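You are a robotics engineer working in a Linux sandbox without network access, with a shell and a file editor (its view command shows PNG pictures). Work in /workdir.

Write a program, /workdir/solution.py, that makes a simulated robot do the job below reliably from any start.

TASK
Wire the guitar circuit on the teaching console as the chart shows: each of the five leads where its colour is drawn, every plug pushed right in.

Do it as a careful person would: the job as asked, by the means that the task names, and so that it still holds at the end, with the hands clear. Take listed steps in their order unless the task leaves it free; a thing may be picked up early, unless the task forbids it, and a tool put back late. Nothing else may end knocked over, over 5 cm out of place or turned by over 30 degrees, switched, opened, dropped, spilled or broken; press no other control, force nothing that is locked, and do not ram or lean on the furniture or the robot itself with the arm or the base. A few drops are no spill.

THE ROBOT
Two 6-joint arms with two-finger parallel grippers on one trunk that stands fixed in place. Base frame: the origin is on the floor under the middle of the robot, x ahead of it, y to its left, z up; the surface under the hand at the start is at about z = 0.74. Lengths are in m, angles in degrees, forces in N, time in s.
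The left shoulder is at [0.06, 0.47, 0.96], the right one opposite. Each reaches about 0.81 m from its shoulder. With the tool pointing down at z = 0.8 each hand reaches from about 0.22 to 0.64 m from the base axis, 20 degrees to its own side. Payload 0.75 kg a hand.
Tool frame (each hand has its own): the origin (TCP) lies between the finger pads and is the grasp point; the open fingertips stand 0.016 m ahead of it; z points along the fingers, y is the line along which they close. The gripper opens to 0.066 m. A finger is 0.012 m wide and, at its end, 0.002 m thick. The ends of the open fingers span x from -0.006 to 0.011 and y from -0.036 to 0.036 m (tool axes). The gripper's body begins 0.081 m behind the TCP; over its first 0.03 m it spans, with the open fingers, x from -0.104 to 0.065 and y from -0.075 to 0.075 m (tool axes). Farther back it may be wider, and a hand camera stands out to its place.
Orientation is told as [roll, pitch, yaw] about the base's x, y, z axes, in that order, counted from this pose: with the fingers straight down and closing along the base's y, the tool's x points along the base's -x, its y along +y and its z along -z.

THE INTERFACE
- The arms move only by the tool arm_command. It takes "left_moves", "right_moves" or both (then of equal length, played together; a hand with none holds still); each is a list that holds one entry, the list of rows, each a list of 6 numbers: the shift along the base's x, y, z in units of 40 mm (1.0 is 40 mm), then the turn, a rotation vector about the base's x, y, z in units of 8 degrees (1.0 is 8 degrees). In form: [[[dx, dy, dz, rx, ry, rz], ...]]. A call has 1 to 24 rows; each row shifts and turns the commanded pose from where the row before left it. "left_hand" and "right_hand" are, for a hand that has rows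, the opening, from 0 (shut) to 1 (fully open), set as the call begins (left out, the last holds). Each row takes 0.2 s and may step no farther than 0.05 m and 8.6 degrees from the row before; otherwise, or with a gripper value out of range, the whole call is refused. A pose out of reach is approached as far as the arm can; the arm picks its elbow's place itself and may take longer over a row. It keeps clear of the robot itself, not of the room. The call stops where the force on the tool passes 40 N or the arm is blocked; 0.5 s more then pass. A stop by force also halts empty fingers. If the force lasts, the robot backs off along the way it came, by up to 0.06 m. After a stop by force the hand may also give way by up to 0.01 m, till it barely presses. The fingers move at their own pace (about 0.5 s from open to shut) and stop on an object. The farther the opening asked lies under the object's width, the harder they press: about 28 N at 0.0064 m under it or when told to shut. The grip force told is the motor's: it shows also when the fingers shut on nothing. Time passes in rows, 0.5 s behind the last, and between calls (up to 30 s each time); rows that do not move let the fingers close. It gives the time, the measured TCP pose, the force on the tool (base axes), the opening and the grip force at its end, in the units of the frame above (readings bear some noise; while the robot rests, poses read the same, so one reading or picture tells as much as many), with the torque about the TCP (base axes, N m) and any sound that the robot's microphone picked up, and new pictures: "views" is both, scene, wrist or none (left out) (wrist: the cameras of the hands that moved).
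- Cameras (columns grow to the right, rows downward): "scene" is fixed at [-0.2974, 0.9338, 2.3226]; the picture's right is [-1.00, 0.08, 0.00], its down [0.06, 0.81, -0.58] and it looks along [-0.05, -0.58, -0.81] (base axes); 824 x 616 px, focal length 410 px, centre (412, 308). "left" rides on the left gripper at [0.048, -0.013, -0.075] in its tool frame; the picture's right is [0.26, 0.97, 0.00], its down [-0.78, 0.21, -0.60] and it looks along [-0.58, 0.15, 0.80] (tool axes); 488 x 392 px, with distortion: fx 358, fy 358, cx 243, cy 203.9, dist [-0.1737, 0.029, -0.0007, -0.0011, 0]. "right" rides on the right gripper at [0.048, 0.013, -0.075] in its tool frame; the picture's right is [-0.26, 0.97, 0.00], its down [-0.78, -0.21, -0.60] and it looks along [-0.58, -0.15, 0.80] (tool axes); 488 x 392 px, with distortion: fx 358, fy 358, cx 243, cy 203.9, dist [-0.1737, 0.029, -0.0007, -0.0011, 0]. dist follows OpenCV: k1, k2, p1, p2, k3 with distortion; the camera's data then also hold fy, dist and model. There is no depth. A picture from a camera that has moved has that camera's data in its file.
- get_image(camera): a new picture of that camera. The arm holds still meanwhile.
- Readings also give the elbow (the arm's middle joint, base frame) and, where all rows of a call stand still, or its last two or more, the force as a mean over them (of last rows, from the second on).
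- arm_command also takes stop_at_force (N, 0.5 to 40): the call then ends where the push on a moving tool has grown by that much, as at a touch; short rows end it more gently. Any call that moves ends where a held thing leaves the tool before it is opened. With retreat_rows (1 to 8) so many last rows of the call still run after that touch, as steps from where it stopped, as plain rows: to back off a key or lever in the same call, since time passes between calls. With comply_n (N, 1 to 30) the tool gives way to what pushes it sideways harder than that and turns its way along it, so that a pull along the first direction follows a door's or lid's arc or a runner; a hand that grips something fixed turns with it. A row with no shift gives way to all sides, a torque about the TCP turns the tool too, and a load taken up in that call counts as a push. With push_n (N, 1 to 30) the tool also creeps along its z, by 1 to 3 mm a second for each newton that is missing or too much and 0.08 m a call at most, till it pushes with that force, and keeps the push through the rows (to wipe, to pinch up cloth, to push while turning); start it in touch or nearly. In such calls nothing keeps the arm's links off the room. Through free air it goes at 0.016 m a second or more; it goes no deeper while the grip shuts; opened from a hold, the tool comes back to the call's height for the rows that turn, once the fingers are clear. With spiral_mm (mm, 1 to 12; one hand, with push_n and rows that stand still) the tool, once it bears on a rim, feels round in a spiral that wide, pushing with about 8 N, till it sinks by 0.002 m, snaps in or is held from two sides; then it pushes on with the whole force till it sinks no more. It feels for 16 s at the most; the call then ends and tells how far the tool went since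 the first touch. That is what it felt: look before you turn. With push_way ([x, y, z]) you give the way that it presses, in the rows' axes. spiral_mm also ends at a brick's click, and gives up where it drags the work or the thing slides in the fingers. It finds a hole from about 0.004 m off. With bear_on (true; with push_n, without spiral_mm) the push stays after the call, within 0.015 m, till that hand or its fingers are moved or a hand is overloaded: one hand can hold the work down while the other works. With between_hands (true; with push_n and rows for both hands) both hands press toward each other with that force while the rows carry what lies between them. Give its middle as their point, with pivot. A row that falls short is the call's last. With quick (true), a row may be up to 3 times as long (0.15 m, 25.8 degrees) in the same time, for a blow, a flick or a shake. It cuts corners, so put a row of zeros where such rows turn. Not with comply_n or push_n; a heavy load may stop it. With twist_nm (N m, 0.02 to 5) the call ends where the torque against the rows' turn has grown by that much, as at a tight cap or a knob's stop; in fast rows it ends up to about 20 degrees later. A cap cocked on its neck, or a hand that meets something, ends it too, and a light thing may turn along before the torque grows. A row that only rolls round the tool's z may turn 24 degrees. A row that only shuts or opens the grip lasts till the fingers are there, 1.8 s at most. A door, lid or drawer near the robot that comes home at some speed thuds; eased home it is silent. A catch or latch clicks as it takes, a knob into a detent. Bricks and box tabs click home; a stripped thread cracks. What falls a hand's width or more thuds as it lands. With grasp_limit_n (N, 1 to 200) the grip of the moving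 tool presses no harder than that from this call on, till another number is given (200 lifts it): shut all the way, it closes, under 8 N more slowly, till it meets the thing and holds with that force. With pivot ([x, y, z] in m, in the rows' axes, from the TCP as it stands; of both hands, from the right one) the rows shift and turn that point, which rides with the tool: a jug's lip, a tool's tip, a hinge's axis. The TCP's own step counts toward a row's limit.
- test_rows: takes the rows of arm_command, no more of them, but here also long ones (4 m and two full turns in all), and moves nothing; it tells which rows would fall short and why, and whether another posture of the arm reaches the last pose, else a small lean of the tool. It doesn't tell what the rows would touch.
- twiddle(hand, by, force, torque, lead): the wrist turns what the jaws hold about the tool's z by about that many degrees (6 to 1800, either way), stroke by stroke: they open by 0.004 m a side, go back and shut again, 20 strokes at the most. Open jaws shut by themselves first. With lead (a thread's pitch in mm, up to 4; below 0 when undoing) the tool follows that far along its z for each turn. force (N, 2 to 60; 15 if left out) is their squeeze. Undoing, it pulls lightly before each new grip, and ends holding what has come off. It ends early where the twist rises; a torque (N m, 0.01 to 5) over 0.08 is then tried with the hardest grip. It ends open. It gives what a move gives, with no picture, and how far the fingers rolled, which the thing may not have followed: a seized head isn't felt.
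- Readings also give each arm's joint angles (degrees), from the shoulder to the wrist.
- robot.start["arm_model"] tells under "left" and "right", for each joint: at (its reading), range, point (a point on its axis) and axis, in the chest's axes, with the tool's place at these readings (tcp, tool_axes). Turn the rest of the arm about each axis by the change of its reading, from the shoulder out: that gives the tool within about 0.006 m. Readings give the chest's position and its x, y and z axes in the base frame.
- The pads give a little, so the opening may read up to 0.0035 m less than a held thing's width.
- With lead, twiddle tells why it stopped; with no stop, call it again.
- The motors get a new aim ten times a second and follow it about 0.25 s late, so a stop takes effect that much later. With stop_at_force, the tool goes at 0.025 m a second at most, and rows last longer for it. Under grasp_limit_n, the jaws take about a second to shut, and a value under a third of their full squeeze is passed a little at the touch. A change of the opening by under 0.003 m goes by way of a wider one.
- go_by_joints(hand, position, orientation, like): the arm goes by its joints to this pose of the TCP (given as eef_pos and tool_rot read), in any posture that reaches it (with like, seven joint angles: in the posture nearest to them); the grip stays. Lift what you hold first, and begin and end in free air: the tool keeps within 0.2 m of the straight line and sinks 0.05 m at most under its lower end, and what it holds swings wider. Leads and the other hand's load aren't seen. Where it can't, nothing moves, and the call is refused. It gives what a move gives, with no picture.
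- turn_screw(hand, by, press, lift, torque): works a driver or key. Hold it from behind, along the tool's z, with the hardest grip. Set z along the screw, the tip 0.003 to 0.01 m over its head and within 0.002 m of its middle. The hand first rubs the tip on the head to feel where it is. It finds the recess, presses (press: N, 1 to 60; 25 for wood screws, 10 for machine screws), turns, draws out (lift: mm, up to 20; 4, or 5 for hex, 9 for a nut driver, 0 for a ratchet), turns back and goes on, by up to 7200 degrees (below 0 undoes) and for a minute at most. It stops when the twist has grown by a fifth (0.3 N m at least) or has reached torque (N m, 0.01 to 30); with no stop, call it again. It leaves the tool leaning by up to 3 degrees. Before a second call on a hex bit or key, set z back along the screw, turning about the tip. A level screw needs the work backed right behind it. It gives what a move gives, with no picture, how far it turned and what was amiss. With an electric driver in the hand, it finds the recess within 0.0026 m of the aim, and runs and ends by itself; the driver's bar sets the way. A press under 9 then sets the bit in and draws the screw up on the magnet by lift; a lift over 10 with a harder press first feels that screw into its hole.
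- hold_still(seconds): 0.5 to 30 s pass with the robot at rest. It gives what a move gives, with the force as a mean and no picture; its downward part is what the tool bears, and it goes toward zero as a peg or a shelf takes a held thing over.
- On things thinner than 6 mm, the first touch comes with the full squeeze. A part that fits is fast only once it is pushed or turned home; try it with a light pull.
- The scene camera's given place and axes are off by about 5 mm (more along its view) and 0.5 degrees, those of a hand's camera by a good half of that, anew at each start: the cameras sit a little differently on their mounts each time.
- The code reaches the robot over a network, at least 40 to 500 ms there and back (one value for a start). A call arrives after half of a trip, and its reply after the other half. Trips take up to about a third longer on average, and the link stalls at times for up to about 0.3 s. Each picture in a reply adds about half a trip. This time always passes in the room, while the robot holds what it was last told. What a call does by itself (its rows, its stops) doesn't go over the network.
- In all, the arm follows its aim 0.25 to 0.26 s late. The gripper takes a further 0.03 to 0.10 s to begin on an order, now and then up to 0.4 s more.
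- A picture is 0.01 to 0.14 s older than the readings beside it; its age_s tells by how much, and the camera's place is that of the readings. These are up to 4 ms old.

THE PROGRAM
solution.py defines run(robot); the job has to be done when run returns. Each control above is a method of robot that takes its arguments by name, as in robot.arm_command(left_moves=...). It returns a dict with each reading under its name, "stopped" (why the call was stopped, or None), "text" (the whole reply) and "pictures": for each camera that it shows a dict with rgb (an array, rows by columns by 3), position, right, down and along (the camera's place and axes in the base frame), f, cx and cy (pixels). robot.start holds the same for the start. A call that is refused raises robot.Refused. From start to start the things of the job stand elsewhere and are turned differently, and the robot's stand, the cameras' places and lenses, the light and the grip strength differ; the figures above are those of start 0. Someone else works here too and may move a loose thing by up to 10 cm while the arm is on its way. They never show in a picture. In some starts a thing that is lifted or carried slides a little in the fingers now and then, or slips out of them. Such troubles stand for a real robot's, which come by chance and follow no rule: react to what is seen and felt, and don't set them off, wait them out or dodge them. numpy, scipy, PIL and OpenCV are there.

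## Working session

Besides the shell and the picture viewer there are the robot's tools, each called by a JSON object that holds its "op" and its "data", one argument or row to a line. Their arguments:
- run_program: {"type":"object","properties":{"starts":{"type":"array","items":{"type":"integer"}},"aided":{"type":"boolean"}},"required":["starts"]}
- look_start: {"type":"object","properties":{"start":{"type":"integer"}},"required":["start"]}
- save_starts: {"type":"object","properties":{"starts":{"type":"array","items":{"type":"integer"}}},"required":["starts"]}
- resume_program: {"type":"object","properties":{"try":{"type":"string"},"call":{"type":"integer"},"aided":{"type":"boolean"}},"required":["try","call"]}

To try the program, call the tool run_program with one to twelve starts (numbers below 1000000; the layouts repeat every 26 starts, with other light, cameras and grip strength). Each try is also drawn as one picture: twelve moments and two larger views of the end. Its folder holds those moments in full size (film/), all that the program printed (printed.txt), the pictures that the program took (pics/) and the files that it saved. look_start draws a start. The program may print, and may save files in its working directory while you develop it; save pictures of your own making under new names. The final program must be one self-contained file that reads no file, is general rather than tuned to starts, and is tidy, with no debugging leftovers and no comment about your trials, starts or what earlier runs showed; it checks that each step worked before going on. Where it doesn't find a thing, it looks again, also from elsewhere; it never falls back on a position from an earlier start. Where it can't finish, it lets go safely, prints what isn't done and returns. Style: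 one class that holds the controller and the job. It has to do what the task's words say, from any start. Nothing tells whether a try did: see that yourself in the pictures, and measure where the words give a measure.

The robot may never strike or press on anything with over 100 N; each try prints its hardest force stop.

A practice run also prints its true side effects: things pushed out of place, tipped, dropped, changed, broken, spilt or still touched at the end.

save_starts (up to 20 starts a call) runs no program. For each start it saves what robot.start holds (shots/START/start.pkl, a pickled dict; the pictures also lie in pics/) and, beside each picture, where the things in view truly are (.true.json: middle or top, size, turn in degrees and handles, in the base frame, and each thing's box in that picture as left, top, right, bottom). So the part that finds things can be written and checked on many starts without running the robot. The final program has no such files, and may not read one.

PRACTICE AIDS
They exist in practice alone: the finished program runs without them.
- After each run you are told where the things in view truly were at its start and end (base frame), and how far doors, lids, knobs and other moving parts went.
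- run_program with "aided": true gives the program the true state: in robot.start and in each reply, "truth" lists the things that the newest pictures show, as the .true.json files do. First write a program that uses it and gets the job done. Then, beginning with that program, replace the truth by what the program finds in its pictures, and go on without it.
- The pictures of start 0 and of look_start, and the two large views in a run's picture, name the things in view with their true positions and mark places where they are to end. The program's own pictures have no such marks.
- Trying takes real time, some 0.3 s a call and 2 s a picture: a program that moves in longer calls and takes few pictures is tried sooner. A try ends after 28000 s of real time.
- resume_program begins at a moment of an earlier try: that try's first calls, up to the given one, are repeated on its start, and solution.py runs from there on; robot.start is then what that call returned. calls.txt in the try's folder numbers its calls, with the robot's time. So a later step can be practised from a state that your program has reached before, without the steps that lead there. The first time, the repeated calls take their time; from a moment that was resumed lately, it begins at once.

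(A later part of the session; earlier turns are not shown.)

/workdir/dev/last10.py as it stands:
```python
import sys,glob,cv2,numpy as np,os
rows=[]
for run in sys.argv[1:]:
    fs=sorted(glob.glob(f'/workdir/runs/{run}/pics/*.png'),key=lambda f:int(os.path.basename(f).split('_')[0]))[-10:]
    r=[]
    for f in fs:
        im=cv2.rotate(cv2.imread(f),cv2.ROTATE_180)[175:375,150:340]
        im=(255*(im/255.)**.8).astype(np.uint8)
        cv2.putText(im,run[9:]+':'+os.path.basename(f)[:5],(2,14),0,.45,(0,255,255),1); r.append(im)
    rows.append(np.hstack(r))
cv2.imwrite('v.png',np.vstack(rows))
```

{"op": "run_program", "data": {
  "starts": [148,149,150,151,152,153,154,155,156,157,158,160]
}}

```text
start 148: the program ran to its end; ended at 1030 s after 529 calls; force stops 0; side effects: none; picture: runs/032_start148/film.png
truly, at the start (base frame, m): red lead middle [0.329, -0.056, 0.744]; red plug middle [0.422, 0.04, 0.746], turned -55.0 degrees; red plug middle [0.452, -0.005, 0.746], turned -55.0 degrees; yellow lead middle [0.323, 0.195, 0.743]; yellow plug middle [0.45, 0.152, 0.746], turned -120.0 degrees; yellow plug middle [0.423, 0.106, 0.746], turned -120.0 degrees; blue lead middle [0.305, -0.12, 0.744]; blue plug middle [0.433, -0.085, 0.747], turned -87.0 degrees; blue plug middle [0.438, -0.139, 0.746], turned -86.0 degrees; green lead middle [0.29, -0.298, 0.744]; green plug middle [0.416, -0.308, 0.746], turned -109.0 degrees; green plug middle [0.415, -0.363, 0.746], turned -108.0 degrees; white lead middle [0.272, -0.223, 0.744]; white plug middle [0.405, -0.179, 0.746], turned -82.0 degrees; white plug middle [0.398, -0.233, 0.746], turned -79.0 degrees
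truly, at the end (base frame, m): red lead middle [0.407, 0.073, 0.76]; red plug middle [0.536, 0.137, 0.772], turned -90.0 degrees; red plug middle [0.536, 0.027, 0.772], turned -89.0 degrees; yellow lead middle [0.411, 0.046, 0.757]; yellow plug middle [0.536, 0.082, 0.772], turned -90.0 degrees; yellow plug middle [0.536, -0.027, 0.772], turned -90.0 degrees; blue lead middle [0.414, -0.152, 0.754]; green lead middle [0.411, -0.219, 0.758]; white lead middle [0.411, -0.275, 0.755]; white plug middle [0.536, -0.357, 0.772], turned -90.0 degrees; knurled brass nut middle [0.485, 0.49, 0.745], turned -90.0 degrees; hand rest middle [0.482, 0.605, 0.745], turned 0.0 degrees
Setback: the fingers did not get a clean hold of the red plug.

start 149: the program ran to its end; ended at 1004 s after 529 calls; force stops 0; side effects: none; picture: runs/032_start149/film.png
truly, at the start (base frame, m): red lead middle [0.331, 0.182, 0.745]; red plug middle [0.464, 0.165, 0.746], turned -108.0 degrees; red plug middle [0.445, 0.114, 0.746], turned -111.0 degrees; yellow lead middle [0.291, 0.24, 0.743]; yellow plug middle [0.401, 0.316, 0.746], turned -67.0 degrees; yellow plug middle [0.422, 0.265, 0.746], turned -69.0 degrees; blue lead middle [0.296, 0.014, 0.743]; blue plug middle [0.425, 0.051, 0.746], turned -86.0 degrees; blue plug middle [0.429, -0.003, 0.746], turned -86.0 degrees; green lead middle [0.297, -0.187, 0.743]; green plug middle [0.422, -0.141, 0.746], turned -82.0 degrees; green plug middle [0.43, -0.194, 0.746], turned -82.0 degrees; white lead middle [0.352, -0.108, 0.743]; white plug middle [0.47, -0.045, 0.746], turned -74.0 degrees; white plug middle [0.485, -0.097, 0.746], turned -74.0 degrees
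truly, at the end (base frame, m): red lead middle [0.418, 0.232, 0.761]; red plug middle [0.536, 0.288, 0.772], turned 90.0 degrees; red plug middle [0.536, 0.178, 0.772], turned 90.0 degrees; yellow lead middle [0.407, 0.181, 0.757]; yellow plug middle [0.536, 0.233, 0.772], turned -90.0 degrees; yellow plug middle [0.536, 0.123, 0.772], turned -90.0 degrees; blue lead middle [0.411, -0.014, 0.756]; blue plug middle [0.536, 0.068, 0.772], turned -90.0 degrees; blue plug middle [0.536, -0.097, 0.772], turned -90.0 degrees; green lead middle [0.413, -0.085, 0.759]; green plug middle [0.536, 0.013, 0.772], turned -89.0 degrees; green plug middle [0.536, -0.152, 0.772], turned -90.0 degrees; white lead middle [0.414, -0.113, 0.759]; white plug middle [0.536, -0.043, 0.772], turned -89.0 degrees; white plug middle [0.536, -0.207, 0.772], turned -90.0 degrees; knurled brass nut middle [0.485, 0.64, 0.745], turned -90.0 degrees

start 150: the program ran to its end; ended at 908 s after 523 calls; force stops 0; side effects: none; picture: runs/032_start150/film.png
truly, at the start (base frame, m): red lead middle [0.355, 0.147, 0.743]; red plug middle [0.488, 0.16, 0.746], turned -96.0 degrees; red plug middle [0.482, 0.106, 0.746], turned -96.0 degrees; yellow lead middle [0.287, 0.225, 0.743]; yellow plug middle [0.404, 0.289, 0.746], turned -73.0 degrees; yellow plug middle [0.42, 0.237, 0.746], turned -73.0 degrees; blue lead middle [0.317, -0.036, 0.743]; blue plug middle [0.425, 0.043, 0.746], turned -65.0 degrees; blue plug middle [0.447, -0.006, 0.746], turned -65.0 degrees; green lead middle [0.357, -0.194, 0.745]; green plug middle [0.486, -0.202, 0.746], turned -103.0 degrees; green plug middle [0.479, -0.256, 0.746], turned -109.0 degrees; white lead middle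 [0.289, -0.127, 0.744]; white plug middle [0.411, -0.065, 0.746], turned -74.0 degrees; white plug middle [0.418, -0.116, 0.747], turned -72.0 degrees
truly, at the end (base frame, m): red lead middle [0.408, 0.219, 0.758]; red plug middle [0.536, 0.288, 0.772], turned -89.0 degrees; red plug middle [0.536, 0.178, 0.772], turned -90.0 degrees; yellow lead middle [0.411, 0.197, 0.754]; yellow plug middle [0.536, 0.233, 0.772], turned -90.0 degrees; yellow plug middle [0.536, 0.123, 0.772], turned -90.0 degrees; blue lead middle [0.411, -0.013, 0.757]; blue plug middle [0.536, 0.068, 0.772], turned -90.0 degrees; blue plug middle [0.536, -0.097, 0.772], turned -91.0 degrees; green lead middle [0.454, -0.117, 0.763]; green plug middle [0.536, 0.013, 0.772], turned -89.0 degrees; green plug middle [0.536, -0.152, 0.772], turned -90.0 degrees; white lead middle [0.428, -0.115, 0.758]; white plug middle [0.536, -0.042, 0.772], turned -90.0 degrees; knurled brass nut middle [0.485, 0.64, 0.745], turned -90.0 degrees

start 151: the program ran to its end; ended at 969 s after 498 calls; force stops 0; side effects: none; picture: runs/032_start151/film.png
truly, at the start (base frame, m): red lead middle [0.314, -0.017, 0.744]; red plug middle [0.412, 0.073, 0.746], turned -61.0 degrees; red plug middle [0.439, 0.027, 0.746], turned -57.0 degrees; yellow lead middle [0.329, 0.096, 0.743]; yellow plug middle [0.428, 0.186, 0.746], turned -60.0 degrees; yellow plug middle [0.455, 0.139, 0.746], turned -60.0 degrees; blue lead middle [0.293, -0.068, 0.744]; blue plug middle [0.423, -0.065, 0.747], turned -102.0 degrees; blue plug middle [0.421, -0.114, 0.746], turned -98.0 degrees; green lead middle [0.329, -0.247, 0.743]; green plug middle [0.462, -0.25, 0.746], turned -99.0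 degrees; green plug middle [0.451, -0.303, 0.746], turned -103.0 degrees; white lead middle [0.285, -0.189, 0.744]; white plug middle [0.413, -0.152, 0.746], turned -85.0 degrees; white plug middle [0.419, -0.201, 0.746], turned -89.0 degrees
truly, at the end (base frame, m): red lead middle [0.409, 0.119, 0.758]; red plug middle [0.536, 0.078, 0.772], turned -90.0 degrees; yellow lead middle [0.41, 0.095, 0.756]; yellow plug middle [0.536, 0.133, 0.772], turned -90.0 degrees; yellow plug middle [0.536, 0.023, 0.772], turned -90.0 degrees; blue lead middle [0.411, -0.111, 0.758]; blue plug middle [0.536, -0.032, 0.772], turned -90.0 degrees; green lead middle [0.413, -0.185, 0.756]; green plug middle [0.536, -0.087, 0.772], turned -90.0 degrees; white lead middle [0.413, -0.21, 0.756]; white plug middle [0.536, -0.307, 0.772], turned -90.0 degrees

start 152: the program ran to its end; ended at 1161 s after 543 calls; force stops 0; side effects: none; picture: runs/032_start152/film.png
truly, at the start (base frame, m): red lead middle [0.347, -0.008, 0.743]; red plug middle [0.467, 0.049, 0.746], turned -76.0 degrees; red plug middle [0.48, -0.003, 0.746], turned -76.0 degrees; yellow lead middle [0.278, 0.181, 0.743]; yellow plug middle [0.411, 0.167, 0.746], turned -107.0 degrees; yellow plug middle [0.395, 0.116, 0.746], turned -107.0 degrees; blue lead middle [0.312, -0.124, 0.743]; blue plug middle [0.445, -0.106, 0.746], turned -94.0 degrees; blue plug middle [0.441, -0.16, 0.746], turned -94.0 degrees; green lead middle [0.316, -0.355, 0.743]; green plug middle [0.441, -0.307, 0.746], turned -81.0 degrees; green plug middle [0.45, -0.36, 0.746], turned -81.0 degrees; white lead middle [0.339, -0.24, 0.743]; white plug middle [0.47, -0.21, 0.746], turned -89.0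 degrees; white plug middle [0.471, -0.264, 0.746], turned -89.0 degrees
truly, at the end (base frame, m): red lead middle [0.408, 0.07, 0.757]; red plug middle [0.536, 0.137, 0.772], turned -90.0 degrees; red plug middle [0.536, 0.027, 0.772], turned -89.0 degrees; yellow lead middle [0.41, 0.047, 0.759]; yellow plug middle [0.536, 0.083, 0.772], turned -90.0 degrees; yellow plug middle [0.536, -0.027, 0.772], turned -91.0 degrees; blue lead middle [0.411, -0.164, 0.759]; blue plug middle [0.536, -0.082, 0.772], turned -90.0 degrees; green lead middle [0.413, -0.236, 0.758]; green plug middle [0.536, -0.138, 0.772], turned -90.0 degrees; green plug middle [0.536, -0.303, 0.772], turned -90.0 degrees; white lead middle [0.413, -0.261, 0.757]; white plug middle [0.536, -0.357, 0.772], turned -90.0 degrees; knurled brass nut middle [0.485, 0.49, 0.745], turned -90.0 degrees; hand rest middle [0.482, 0.605, 0.745], turned 0.0 degrees
Setback: the blue plug is not seen right in.

start 153: the program ran to its end; ended at 967 s after 502 calls; force stops 0; side effects: none; picture: runs/032_start153/film.png
truly, at the start (base frame, m): red lead middle [0.323, 0.199, 0.746]; red plug middle [0.453, 0.184, 0.747], turned 88.0 degrees; red plug middle [0.43, 0.133, 0.746], turned 53.0 degrees; yellow lead middle [0.355, 0.247, 0.743]; yellow plug middle [0.479, 0.297, 0.746], turned -80.0 degrees; yellow plug middle [0.488, 0.244, 0.746], turned -80.0 degrees; blue lead middle [0.343, 0.077, 0.743]; blue plug middle [0.473, 0.053, 0.746], turned -111.0 degrees; blue plug middle [0.457, 0.006, 0.746], turned -113.0 degrees; green lead middle [0.356, -0.167, 0.743]; green plug middle [0.489, -0.151, 0.746], turned -95.0 degrees; green plug middle [0.484, -0.205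, 0.746], turned -95.0 degrees; white lead middle [0.318, -0.062, 0.743]; white plug middle [0.451, -0.045, 0.746], turned -94.0 degrees; white plug middle [0.447, -0.099, 0.746], turned -94.0 degrees
truly, at the end (base frame, m): red lead middle [0.408, 0.224, 0.757]; yellow lead middle [0.412, 0.201, 0.756]; yellow plug middle [0.536, 0.233, 0.772], turned -90.0 degrees; yellow plug middle [0.536, 0.123, 0.772], turned -90.0 degrees; blue lead middle [0.411, -0.013, 0.757]; blue plug middle [0.536, 0.067, 0.772], turned -90.0 degrees; blue plug middle [0.536, -0.097, 0.772], turned -90.0 degrees; green lead middle [0.414, -0.088, 0.757]; green plug middle [0.536, 0.012, 0.772], turned -90.0 degrees; green plug middle [0.536, -0.153, 0.772], turned -90.0 degrees; white lead middle [0.413, -0.114, 0.757]; white plug middle [0.536, -0.042, 0.772], turned -90.0 degrees; knurled brass nut middle [0.485, 0.64, 0.745], turned -90.0 degrees

start 154: the program ran to its end; ended at 1011 s after 503 calls; force stops 0; side effects: none; picture: runs/032_start154/film.png
truly, at the start (base frame, m): red lead middle [0.32, 0.092, 0.743]; red plug middle [0.453, 0.097, 0.746], turned -100.0 degrees; red plug middle [0.444, 0.044, 0.746], turned -100.0 degrees; yellow lead middle [0.336, 0.208, 0.743]; yellow plug middle [0.469, 0.22, 0.746], turned -96.0 degrees; yellow plug middle [0.463, 0.166, 0.746], turned -96.0 degrees; blue lead middle [0.286, -0.019, 0.743]; blue plug middle [0.419, -0.007, 0.746], turned -97.0 degrees; blue plug middle [0.412, -0.061, 0.746], turned -97.0 degrees; green lead middle [0.292, -0.277, 0.743]; green plug middle [0.425, -0.289, 0.746], turned -106.0 degrees; green plug middle [0.41, -0.34, 0.746], turned -106.0 degrees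; white lead middle [0.35, -0.164, 0.743]; white plug middle [0.482, -0.138, 0.746], turned -91.0 degrees; white plug middle [0.481, -0.192, 0.746], turned -91.0 degrees
truly, at the end (base frame, m): red lead middle [0.407, 0.125, 0.758]; red plug middle [0.536, 0.187, 0.772], turned -90.0 degrees; red plug middle [0.536, 0.077, 0.772], turned -90.0 degrees; yellow lead middle [0.413, 0.104, 0.758]; yellow plug middle [0.536, 0.133, 0.772], turned -90.0 degrees; yellow plug middle [0.536, 0.023, 0.772], turned -91.0 degrees; blue lead middle [0.41, -0.116, 0.76]; blue plug middle [0.536, -0.032, 0.772], turned -90.0 degrees; blue plug middle [0.536, -0.197, 0.772], turned -90.0 degrees; green lead middle [0.413, -0.185, 0.757]; green plug middle [0.536, -0.088, 0.772], turned -90.0 degrees; white lead middle [0.413, -0.21, 0.757]; white plug middle [0.536, -0.142, 0.772], turned -90.0 degrees; knurled brass nut middle [0.485, 0.54, 0.745], turned -90.0 degrees; hand rest middle [0.482, 0.655, 0.745], turned 0.0 degrees

start 155: the program ran to its end; ended at 950 s after 549 calls; force stops 0; side effects: none; picture: runs/032_start155/film.png
truly, at the start (base frame, m): red lead middle [0.314, 0.109, 0.743]; red plug middle [0.44, 0.153, 0.746], turned -82.0 degrees; red plug middle [0.447, 0.1, 0.746], turned -82.0 degrees; yellow lead middle [0.309, 0.297, 0.743]; yellow plug middle [0.442, 0.285, 0.746], turned -107.0 degrees; yellow plug middle [0.427, 0.233, 0.746], turned -107.0 degrees; blue lead middle [0.303, 0.022, 0.743]; blue plug middle [0.433, 0.053, 0.746], turned -88.0 degrees; blue plug middle [0.435, -0.001, 0.746], turned -88.0 degrees; green lead middle [0.294, -0.238, 0.743]; green plug middle [0.427, -0.224, 0.746], turned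 -96.0 degrees; green plug middle [0.422, -0.277, 0.746], turned -96.0 degrees; white lead middle [0.317, -0.093, 0.743]; white plug middle [0.45, -0.087, 0.746], turned -99.0 degrees; white plug middle [0.442, -0.14, 0.746], turned -99.0 degrees
truly, at the end (base frame, m): red lead middle [0.411, 0.162, 0.758]; red plug middle [0.536, 0.237, 0.772], turned -90.0 degrees; red plug middle [0.536, 0.127, 0.772], turned -90.0 degrees; yellow lead middle [0.41, 0.129, 0.756]; yellow plug middle [0.536, 0.182, 0.772], turned -90.0 degrees; yellow plug middle [0.536, 0.072, 0.772], turned -90.0 degrees; blue lead middle [0.411, -0.064, 0.757]; blue plug middle [0.536, 0.017, 0.772], turned -89.0 degrees; blue plug middle [0.536, -0.147, 0.772], turned -90.0 degrees; green lead middle [0.415, -0.138, 0.756]; green plug middle [0.536, -0.038, 0.772], turned -90.0 degrees; white lead middle [0.413, -0.167, 0.757]; white plug middle [0.536, -0.092, 0.772], turned -90.0 degrees; knurled brass nut middle [0.485, 0.59, 0.745], turned -90.0 degrees
Setback: the fingers did not get a clean hold of the white plug.
Setback: the red plug sits badly between the fingers.

start 156: the program ran to its end; ended at 907 s after 506 calls; force stops 0; side effects: none; picture: runs/032_start156/film.png
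truly, at the start (base frame, m): red lead middle [0.275, 0.134, 0.743]; red plug middle [0.401, 0.179, 0.746], turned -82.0 degrees; red plug middle [0.409, 0.125, 0.746], turned -82.0 degrees; yellow lead middle [0.319, 0.356, 0.743]; yellow plug middle [0.449, 0.326, 0.746], turned -115.0 degrees; yellow plug middle [0.427, 0.277, 0.746], turned -115.0 degrees; blue lead middle [0.344, 0.058, 0.743]; blue plug middle [0.476, 0.08, 0.746], turned -92.0 degrees; green lead middle [0.31, -0.146, 0.743]; green plug middle [0.442, -0.164, 0.746], turned -109.0 degrees; green plug middle [0.424, -0.215, 0.746], turned -109.0 degrees; white lead middle [0.31, -0.043, 0.743]; white plug middle [0.439, -0.008, 0.746], turned -86.0 degrees; white plug middle [0.442, -0.062, 0.746], turned -86.0 degrees
truly, at the end (base frame, m): red lead middle [0.408, 0.224, 0.758]; red plug middle [0.536, 0.177, 0.772], turned -90.0 degrees; yellow lead middle [0.412, 0.201, 0.756]; yellow plug middle [0.536, 0.123, 0.772], turned -90.0 degrees; blue lead middle [0.414, -0.031, 0.757]; blue plug middle [0.536, 0.067, 0.772], turned -89.0 degrees; blue plug middle [0.536, -0.097, 0.772], turned -90.0 degrees; green lead middle [0.439, -0.047, 0.76]; green plug middle [0.536, 0.012, 0.772], turned -90.0 degrees; white lead middle [0.411, -0.123, 0.756]; white plug middle [0.536, -0.042, 0.772], turned -90.0 degrees
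Setback: the green plug has moved away.

start 157: the program ran to its end; ended at 880 s after 507 calls; force stops 0; side effects: none; picture: runs/032_start157/film.png
truly, at the start (base frame, m): red lead middle [0.282, -0.102, 0.743]; red plug middle [0.38, -0.011, 0.746], turned -59.0 degrees; red plug middle [0.408, -0.057, 0.746], turned -59.0 degrees; yellow lead middle [0.276, 0.085, 0.743]; yellow plug middle [0.397, 0.142, 0.746], turned -77.0 degrees; yellow plug middle [0.41, 0.089, 0.746], turned -77.0 degrees; blue lead middle [0.289, -0.184, 0.743]; blue plug middle [0.408, -0.122, 0.746], turned -74.0 degrees; blue plug middle [0.423, -0.174, 0.746], turned -74.0 degrees; green lead middle [0.299, -0.459, 0.744]; green plug middle [0.424, -0.417, 0.746], turned -83.0 degrees; green plug middle [0.434, -0.466, 0.746], turned -84.0 degrees; white lead middle [0.312, -0.407, 0.744]; white plug middle [0.407, -0.31, 0.746], turned -56.0 degrees; white plug middle [0.434, -0.358, 0.747], turned -56.0 degrees
truly, at the end (base frame, m): red lead middle [0.358, 0.026, 0.758]; red plug middle [0.486, 0.087, 0.772], turned -89.0 degrees; red plug middle [0.486, -0.022, 0.772], turned -90.0 degrees; yellow lead middle [0.363, 0.004, 0.757]; yellow plug middle [0.486, 0.033, 0.772], turned -90.0 degrees; yellow plug middle [0.486, -0.077, 0.772], turned -90.0 degrees; blue lead middle [0.361, -0.214, 0.756]; blue plug middle [0.486, -0.132, 0.772], turned -90.0 degrees; green lead middle [0.375, -0.3, 0.769]; green plug middle [0.486, -0.188, 0.772], turned -90.0 degrees; green plug middle [0.486, -0.352, 0.772], turned -90.0 degrees; white lead middle [0.376, -0.316, 0.767]; white plug middle [0.486, -0.243, 0.772], turned -90.0 degrees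; white plug middle [0.486, -0.407, 0.772], turned 90.0 degrees; knurled brass nut middle [0.435, 0.44, 0.745], turned -90.0 degrees; hand rest middle [0.432, 0.555, 0.745], turned 0.0 degrees

start 158: the program ran to its end; ended at 877 s after 521 calls; force stops 0; side effects: none; picture: runs/032_start158/film.png
truly, at the start (base frame, m): red lead middle [0.284, 0.099, 0.743]; red plug middle [0.418, 0.1, 0.746], turned -101.0 degrees; red plug middle [0.408, 0.047, 0.746], turned -101.0 degrees; yellow lead middle [0.326, 0.229, 0.743]; yellow plug middle [0.457, 0.201, 0.746], turned -113.0 degrees; yellow plug middle [0.435, 0.152, 0.746], turned -113.0 degrees; blue lead middle [0.352, -0.03, 0.743]; blue plug middle [0.485, -0.016, 0.746], turned -96.0 degrees; blue plug middle [0.48, -0.07, 0.746], turned -96.0 degrees; green lead middle [0.339, -0.242, 0.745]; green plug middle [0.47, -0.27, 0.747], turned -115.0 degrees; green plug middle [0.448, -0.32, 0.746], turned -113.0 degrees; white lead middle [0.33, -0.21, 0.745]; white plug middle [0.429, -0.12, 0.746], turned -60.0 degrees; white plug middle [0.457, -0.168, 0.746], turned -62.0 degrees
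truly, at the end (base frame, m): red lead middle [0.408, 0.124, 0.758]; red plug middle [0.536, 0.188, 0.772], turned -90.0 degrees; red plug middle [0.536, 0.078, 0.772], turned -90.0 degrees; yellow lead middle [0.412, 0.101, 0.756]; yellow plug middle [0.536, 0.133, 0.772], turned -90.0 degrees; yellow plug middle [0.536, 0.023, 0.772], turned -90.0 degrees; blue lead middle [0.415, -0.136, 0.76]; blue plug middle [0.536, -0.032, 0.772], turned -90.0 degrees; green lead middle [0.413, -0.173, 0.753]; green plug middle [0.536, -0.087, 0.772], turned -90.0 degrees; white lead middle [0.425, -0.217, 0.759]; white plug middle [0.536, -0.307, 0.772], turned -90.0 degrees; white plug middle [0.536, -0.142, 0.772], turned -90.0 degrees; knurled brass nut middle [0.485, 0.54, 0.745], turned -90.0 degrees; hand rest middle [0.482, 0.655, 0.745], turned 0.0 degrees

start 160: the program ran to its end; ended at 929 s after 564 calls; force stops 0; side effects: none; picture: runs/032_start160/film.png
truly, at the start (base frame, m): red lead middle [0.269, 0.134, 0.743]; red plug middle [0.401, 0.122, 0.746], turned -108.0 degrees; red plug middle [0.386, 0.07, 0.746], turned -107.0 degrees; yellow lead middle [0.286, 0.244, 0.743]; yellow plug middle [0.413, 0.282, 0.746], turned -83.0 degrees; yellow plug middle [0.42, 0.227, 0.746], turned -93.0 degrees; blue lead middle [0.268, -0.011, 0.743]; blue plug middle [0.397, 0.026, 0.746], turned -86.0 degrees; blue plug middle [0.401, -0.028, 0.746], turned -86.0 degrees; green lead middle [0.313, -0.342, 0.742]; green plug middle [0.405, -0.245, 0.746], turned -55.0 degrees; green plug middle [0.436, -0.29, 0.746], turned -55.0 degrees; white lead middle [0.306, -0.104, 0.743]; white plug middle [0.439, -0.103, 0.746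], turned -101.0 degrees; white plug middle [0.429, -0.156, 0.746], turned -101.0 degrees
truly, at the end (base frame, m): red lead middle [0.358, 0.174, 0.757]; red plug middle [0.486, 0.238, 0.772], turned -90.0 degrees; red plug middle [0.486, 0.127, 0.772], turned -89.0 degrees; yellow lead middle [0.362, 0.151, 0.756]; yellow plug middle [0.486, 0.183, 0.772], turned -90.0 degrees; yellow plug middle [0.486, 0.073, 0.772], turned -90.0 degrees; blue lead middle [0.36, -0.066, 0.759]; blue plug middle [0.486, 0.017, 0.772], turned -89.0 degrees; green lead middle [0.363, -0.134, 0.757]; green plug middle [0.486, -0.037, 0.772], turned -90.0 degrees; white lead middle [0.363, -0.16, 0.756]; white plug middle [0.486, -0.092, 0.772], turned -90.0 degrees; knurled brass nut middle [0.435, 0.59, 0.745], turned -90.0 degrees
```

```bash
cd /workdir/dev; python3 last10.py 032_start148 032_start150 032_start151 032_start152 032_start153 032_start154 && cp v.png v1.png; python3 last10.py 032_start155 032_start156 032_start157 032_start158 032_start160 032_start149 && cp v.png v2.png; for s in 148 149 150 151 152 153 154 155 156 157 158 160; do echo "== $s"; cat ../runs/032_start$s/printed.txt; done
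```

```text
== 148
Setback: the fingers did not get a clean hold of the red plug.
== 149
== 150
== 151
== 152
Setback: the blue plug is not seen right in.
== 153
== 154
== 155
Setback: the fingers did not get a clean hold of the white plug.
Setback: the red plug sits badly between the fingers.
== 156
Setback: the green plug has moved away.
== 157
== 158
== 160
```

View /workdir/dev/v1.png

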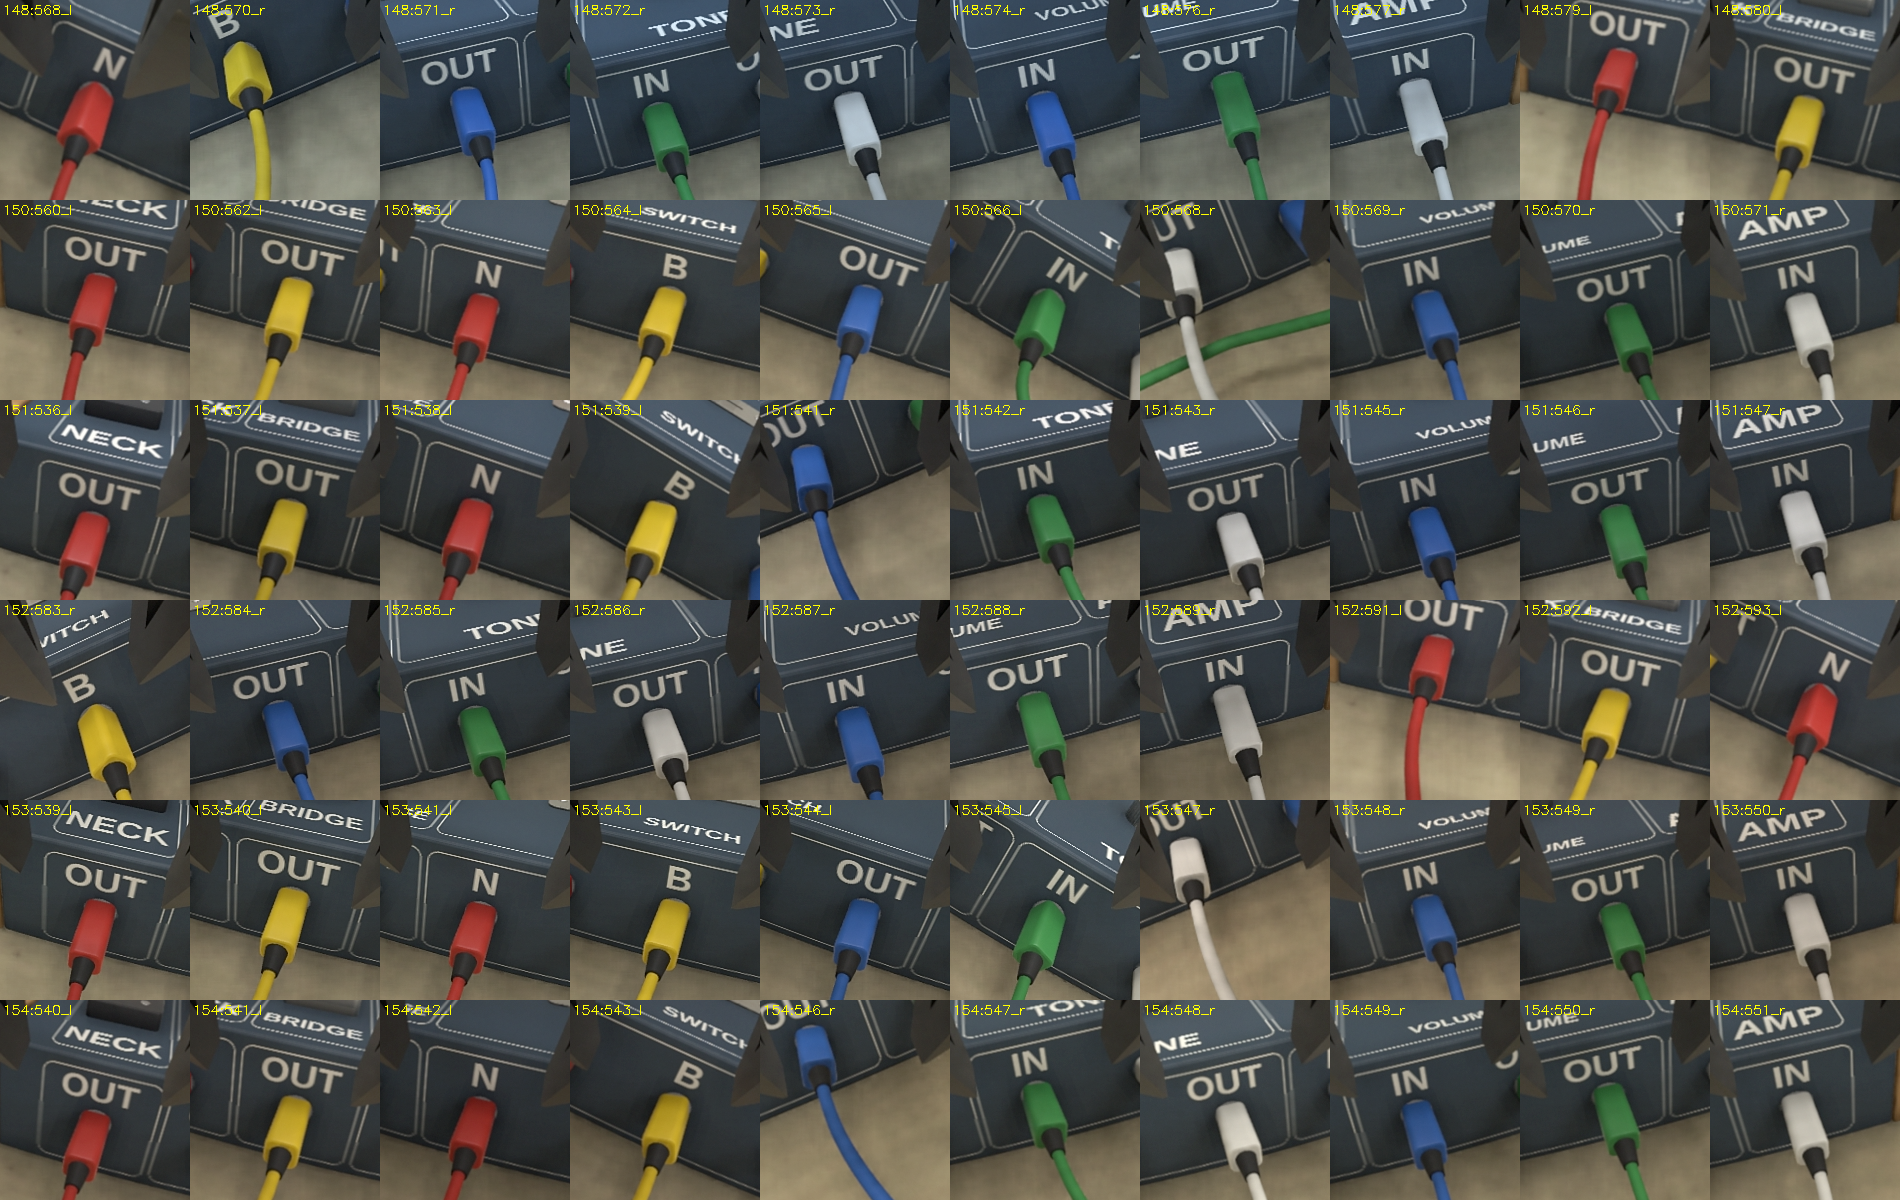

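View /workdir/dev/v2.png

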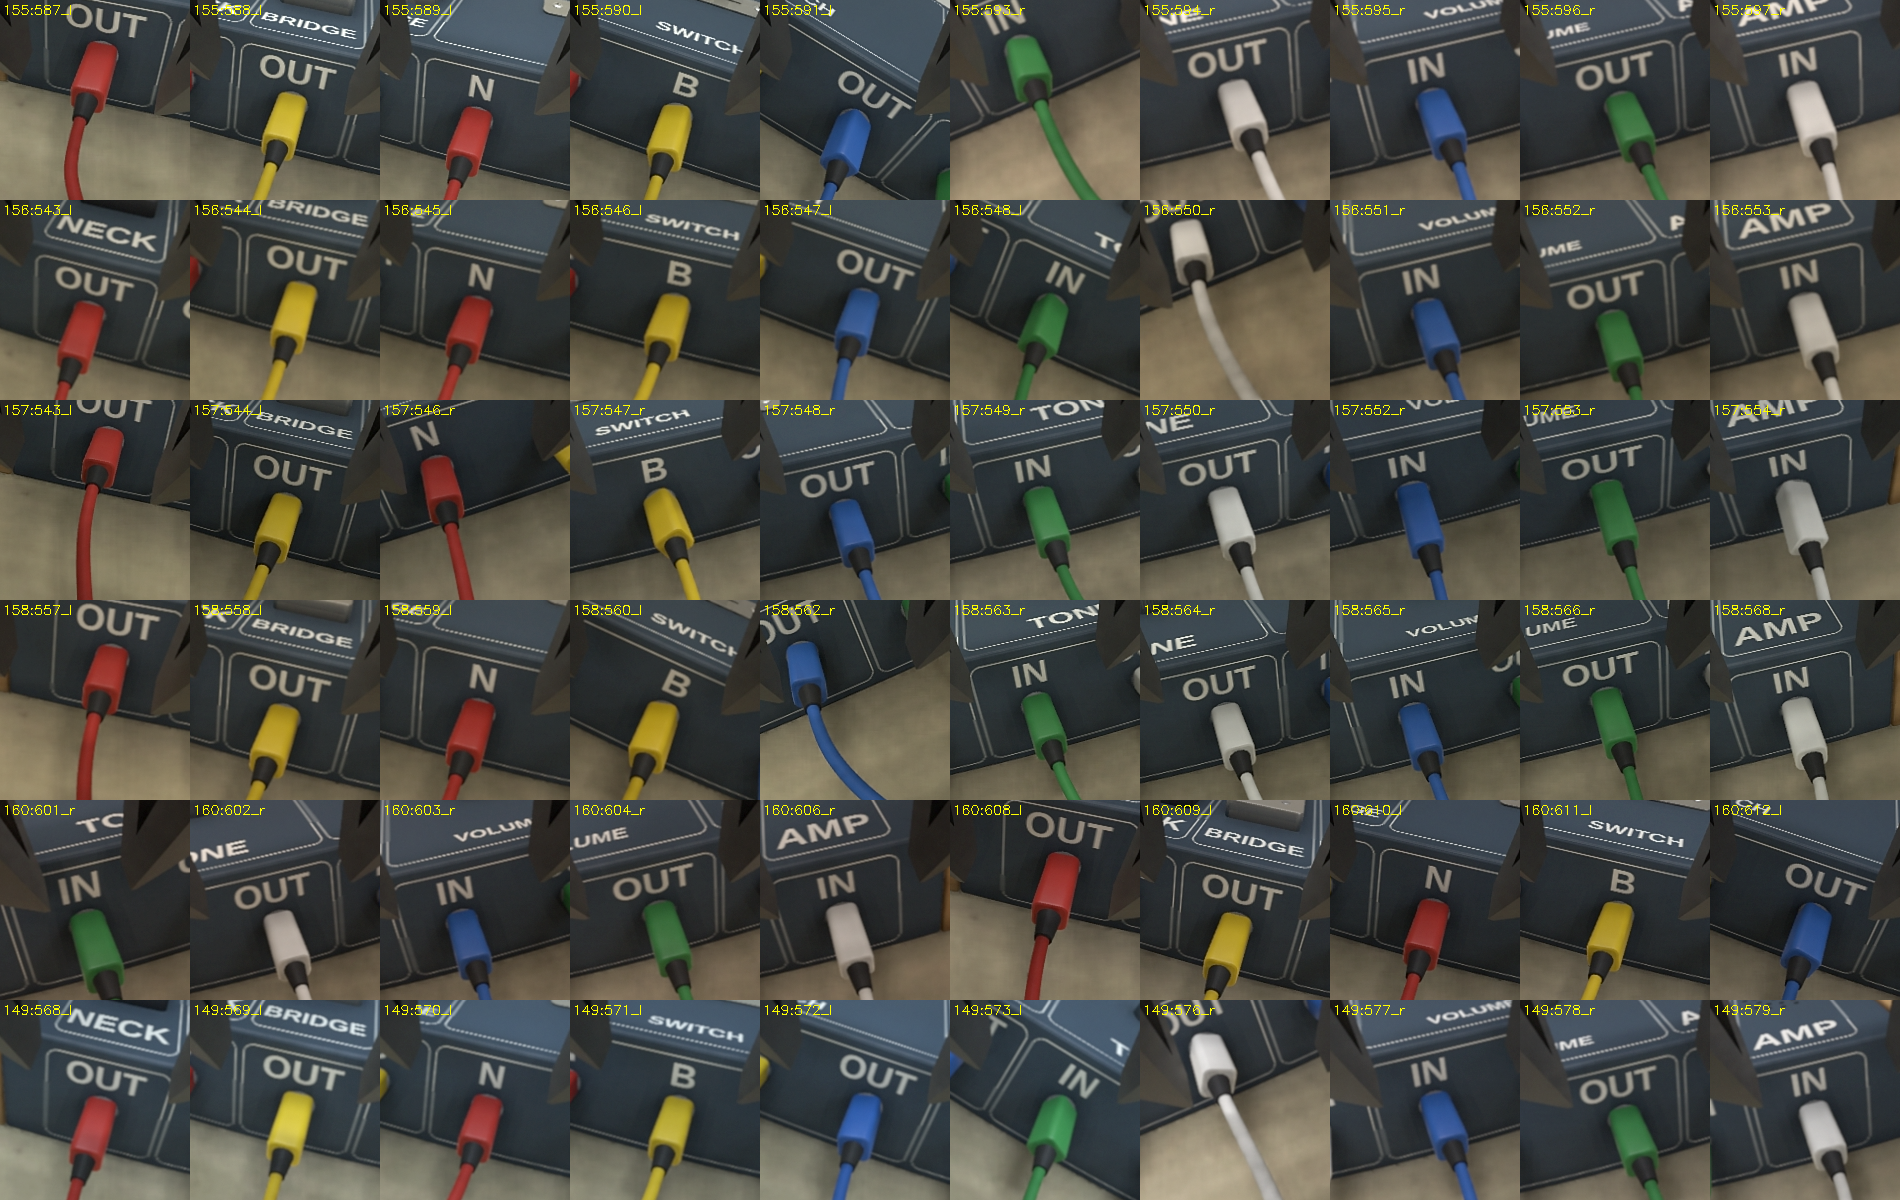

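View /workdir/runs/032_start160/film.png

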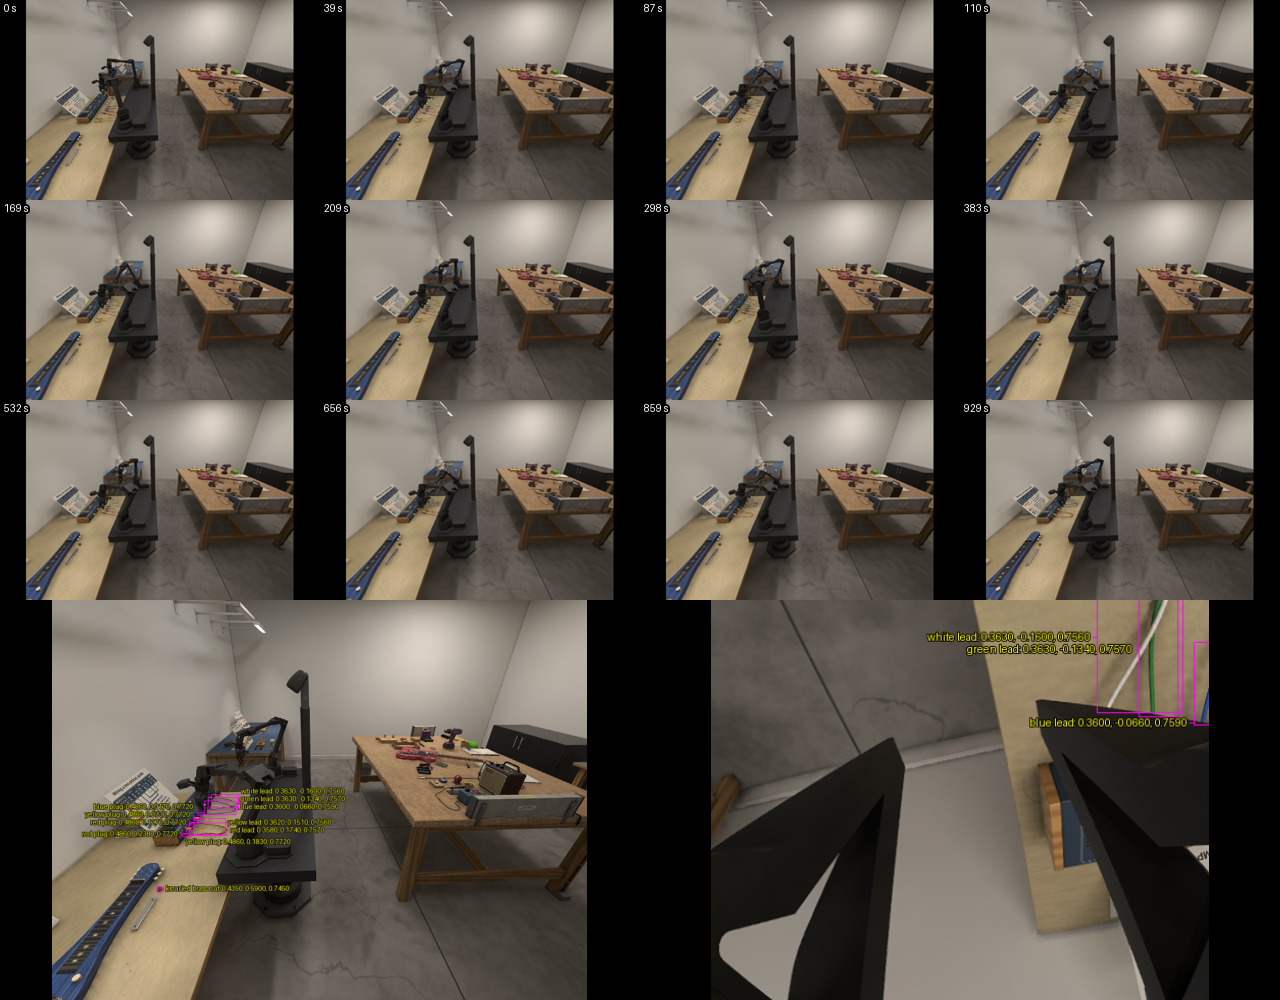

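```bash
cd /workdir; ls -l --time-style=full-iso solution.py; grep -nE "^(import|from|class|def) " solution.py | head -60; echo ---; grep -nEi "open\(|imread|imwrite|pickle|np\.load|np\.save|truth|# DEV|TODO|start [0-9]" solution.py; echo ---; grep -n "print(" solution.py; echo ---; sed -n 1,25p solution.py; for s in 136 137 138 139 140 141 142 143 144 145 146 147; do echo "== $s"; cat runs/031_start$s/printed.txt; done
```

```text
-rw-r--r-- 1 agent agent 92746 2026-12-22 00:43:06.736847135 +0000 solution.py
8:from collections import Counter
9:from contextlib import suppress
10:from functools import lru_cache
11:from itertools import product
12:from types import SimpleNamespace as Record
14:import cv2
15:import numpy as np
16:from scipy import ndimage
17:from scipy.sparse.csgraph import dijkstra
18:from scipy.spatial.transform import Rotation
85:def turn(vector):
90:def turn_between(start, end):
95:def length(vector):
99:def unit(vector):
103:def grid(xs, ys, zs):
108:def forward(model, q):
120:def inverse(model, pos, rot, q):
132:def project(view, points):
145:def rays(view, pixels):
152:def on_level(view, pixels, z):
158:def sample(image, pixels, outside=0):
166:def blur(image, sigma):
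170:def disc(radius):
175:def changed(record, **changes):
179:def moved(thing, twist, pivot):
185:def placed(thing, pos, rot):
190:def relative(thing, pos, rot):
195:def pixel_jacobian(view, points, pivot):
202:def nearest_edges(image, pixels, normals, reach, falling=False):
218:def finger_outlines(opening):
222:def finger_mask(view, opening):
231:def fit_mount(view, opening):
265:def arc(u, v, radius_u, radius_v, start=0, end=360):
270:def label_strokes(label):
290:def face_drawing():
321:def face_picture(view, hidden):
339:def match_sockets(face, view, reach):
360:def match_whole(face, view, reach):
371:def fit_points(view, points, pixels, pivot, spread, noise=1.0):
384:def face_likeness(face):
390:def face_equations(view, face, pivot, sigma):
419:def align_face(view, hidden, pivot, spread):
442:def ring_row(view, hidden):
468:def find_console(view, hidden, expected=None):
500:def dark_beyond_ends(view, hidden):
519:def section(x, half_width, corner):
539:def ramp(values, start, end):
543:def log_colours(rgb):
549:def colour_maps(view):
577:def plug_hulls(view, plug):
589:def plug_mask(view, plugs, margin, parts=slice(None)):
599:def plug_outline(view, plug):
621:def outline_contrast(view, plug, shifts=np.zeros((1, 2))):
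636:def likeness(view, plug, shifts=np.zeros((1, 2))):
641:def search_plug(view, trials, reach):
650:def plug_edges(view, plug, reach):
666:def fit_plug(views, guess, spread):
684:def own_spread(rot, degrees, millimetres):
690:def lying_plug(colour, x, y, heading):
694:def heading_of(plug):
---
---
1817:                print(f"Setback: {trouble}.")
1825:            print("Not done: no lead is plugged in.")
1828:                print(f"Not done: the {colour} plug is not right in socket {socket + 1} from the left.")
---
"""Wire the guitar circuit on the teaching console as its chart shows.

All seeing and planning is done in the console's frame: the origin lies on the bench under the
middle of the socket face, x points into the console, y to the left, z up.  The arms' readings
are a few millimetres and degrees off, so each wrist picture is aligned with a drawing of the
socket face, which tells where that hand truly is.
"""
from collections import Counter
from contextlib import suppress
from functools import lru_cache
from itertools import product
from types import SimpleNamespace as Record

import cv2
import numpy as np
from scipy import ndimage
from scipy.sparse.csgraph import dijkstra
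from scipy.spatial.transform import Rotation

MM = 0.001
DEG = np.pi / 180
BENCH_Z = 0.74
EX, EY, EZ = np.eye(3)

# The arms.
== 136
== 137
Setback: the white plug sits badly between the fingers.
Setback: the white plug sits badly between the fingers.
Setback: the right arm was stopped.
Setback: the white plug is not where it seemed to be.
Setback: the right arm was stopped.
Setback: the white plug is not where it seemed to be.
Setback: the right arm cannot reach its goal.
Setback: the white plug is not where it seemed to be.
Setback: the fingers did not get a clean hold of the white plug.
Setback: the right arm cannot reach its goal.
== 138
Setback: the right arm was stopped.
Setback: the red plug sits badly between the fingers.
Setback: the yellow plug is not seen right in.
== 139
== 140
== 141
Setback: the red plug is not where it seemed to be.
Setback: the red plug sits badly between the fingers.
== 142
Setback: the blue plug is not seen right in.
Setback: a cable is caught on the white plug.
== 143
Setback: the white plug is not seen right in.
== 144
Setback: a cable is caught on the blue plug.
== 145
== 146
Setback: the green plug is not seen right in.
Setback: the white plug is not seen right in.
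Setback: the blue plug is not seen right in.
== 147
Setback: the fingers did not get a clean hold of the red plug.
```

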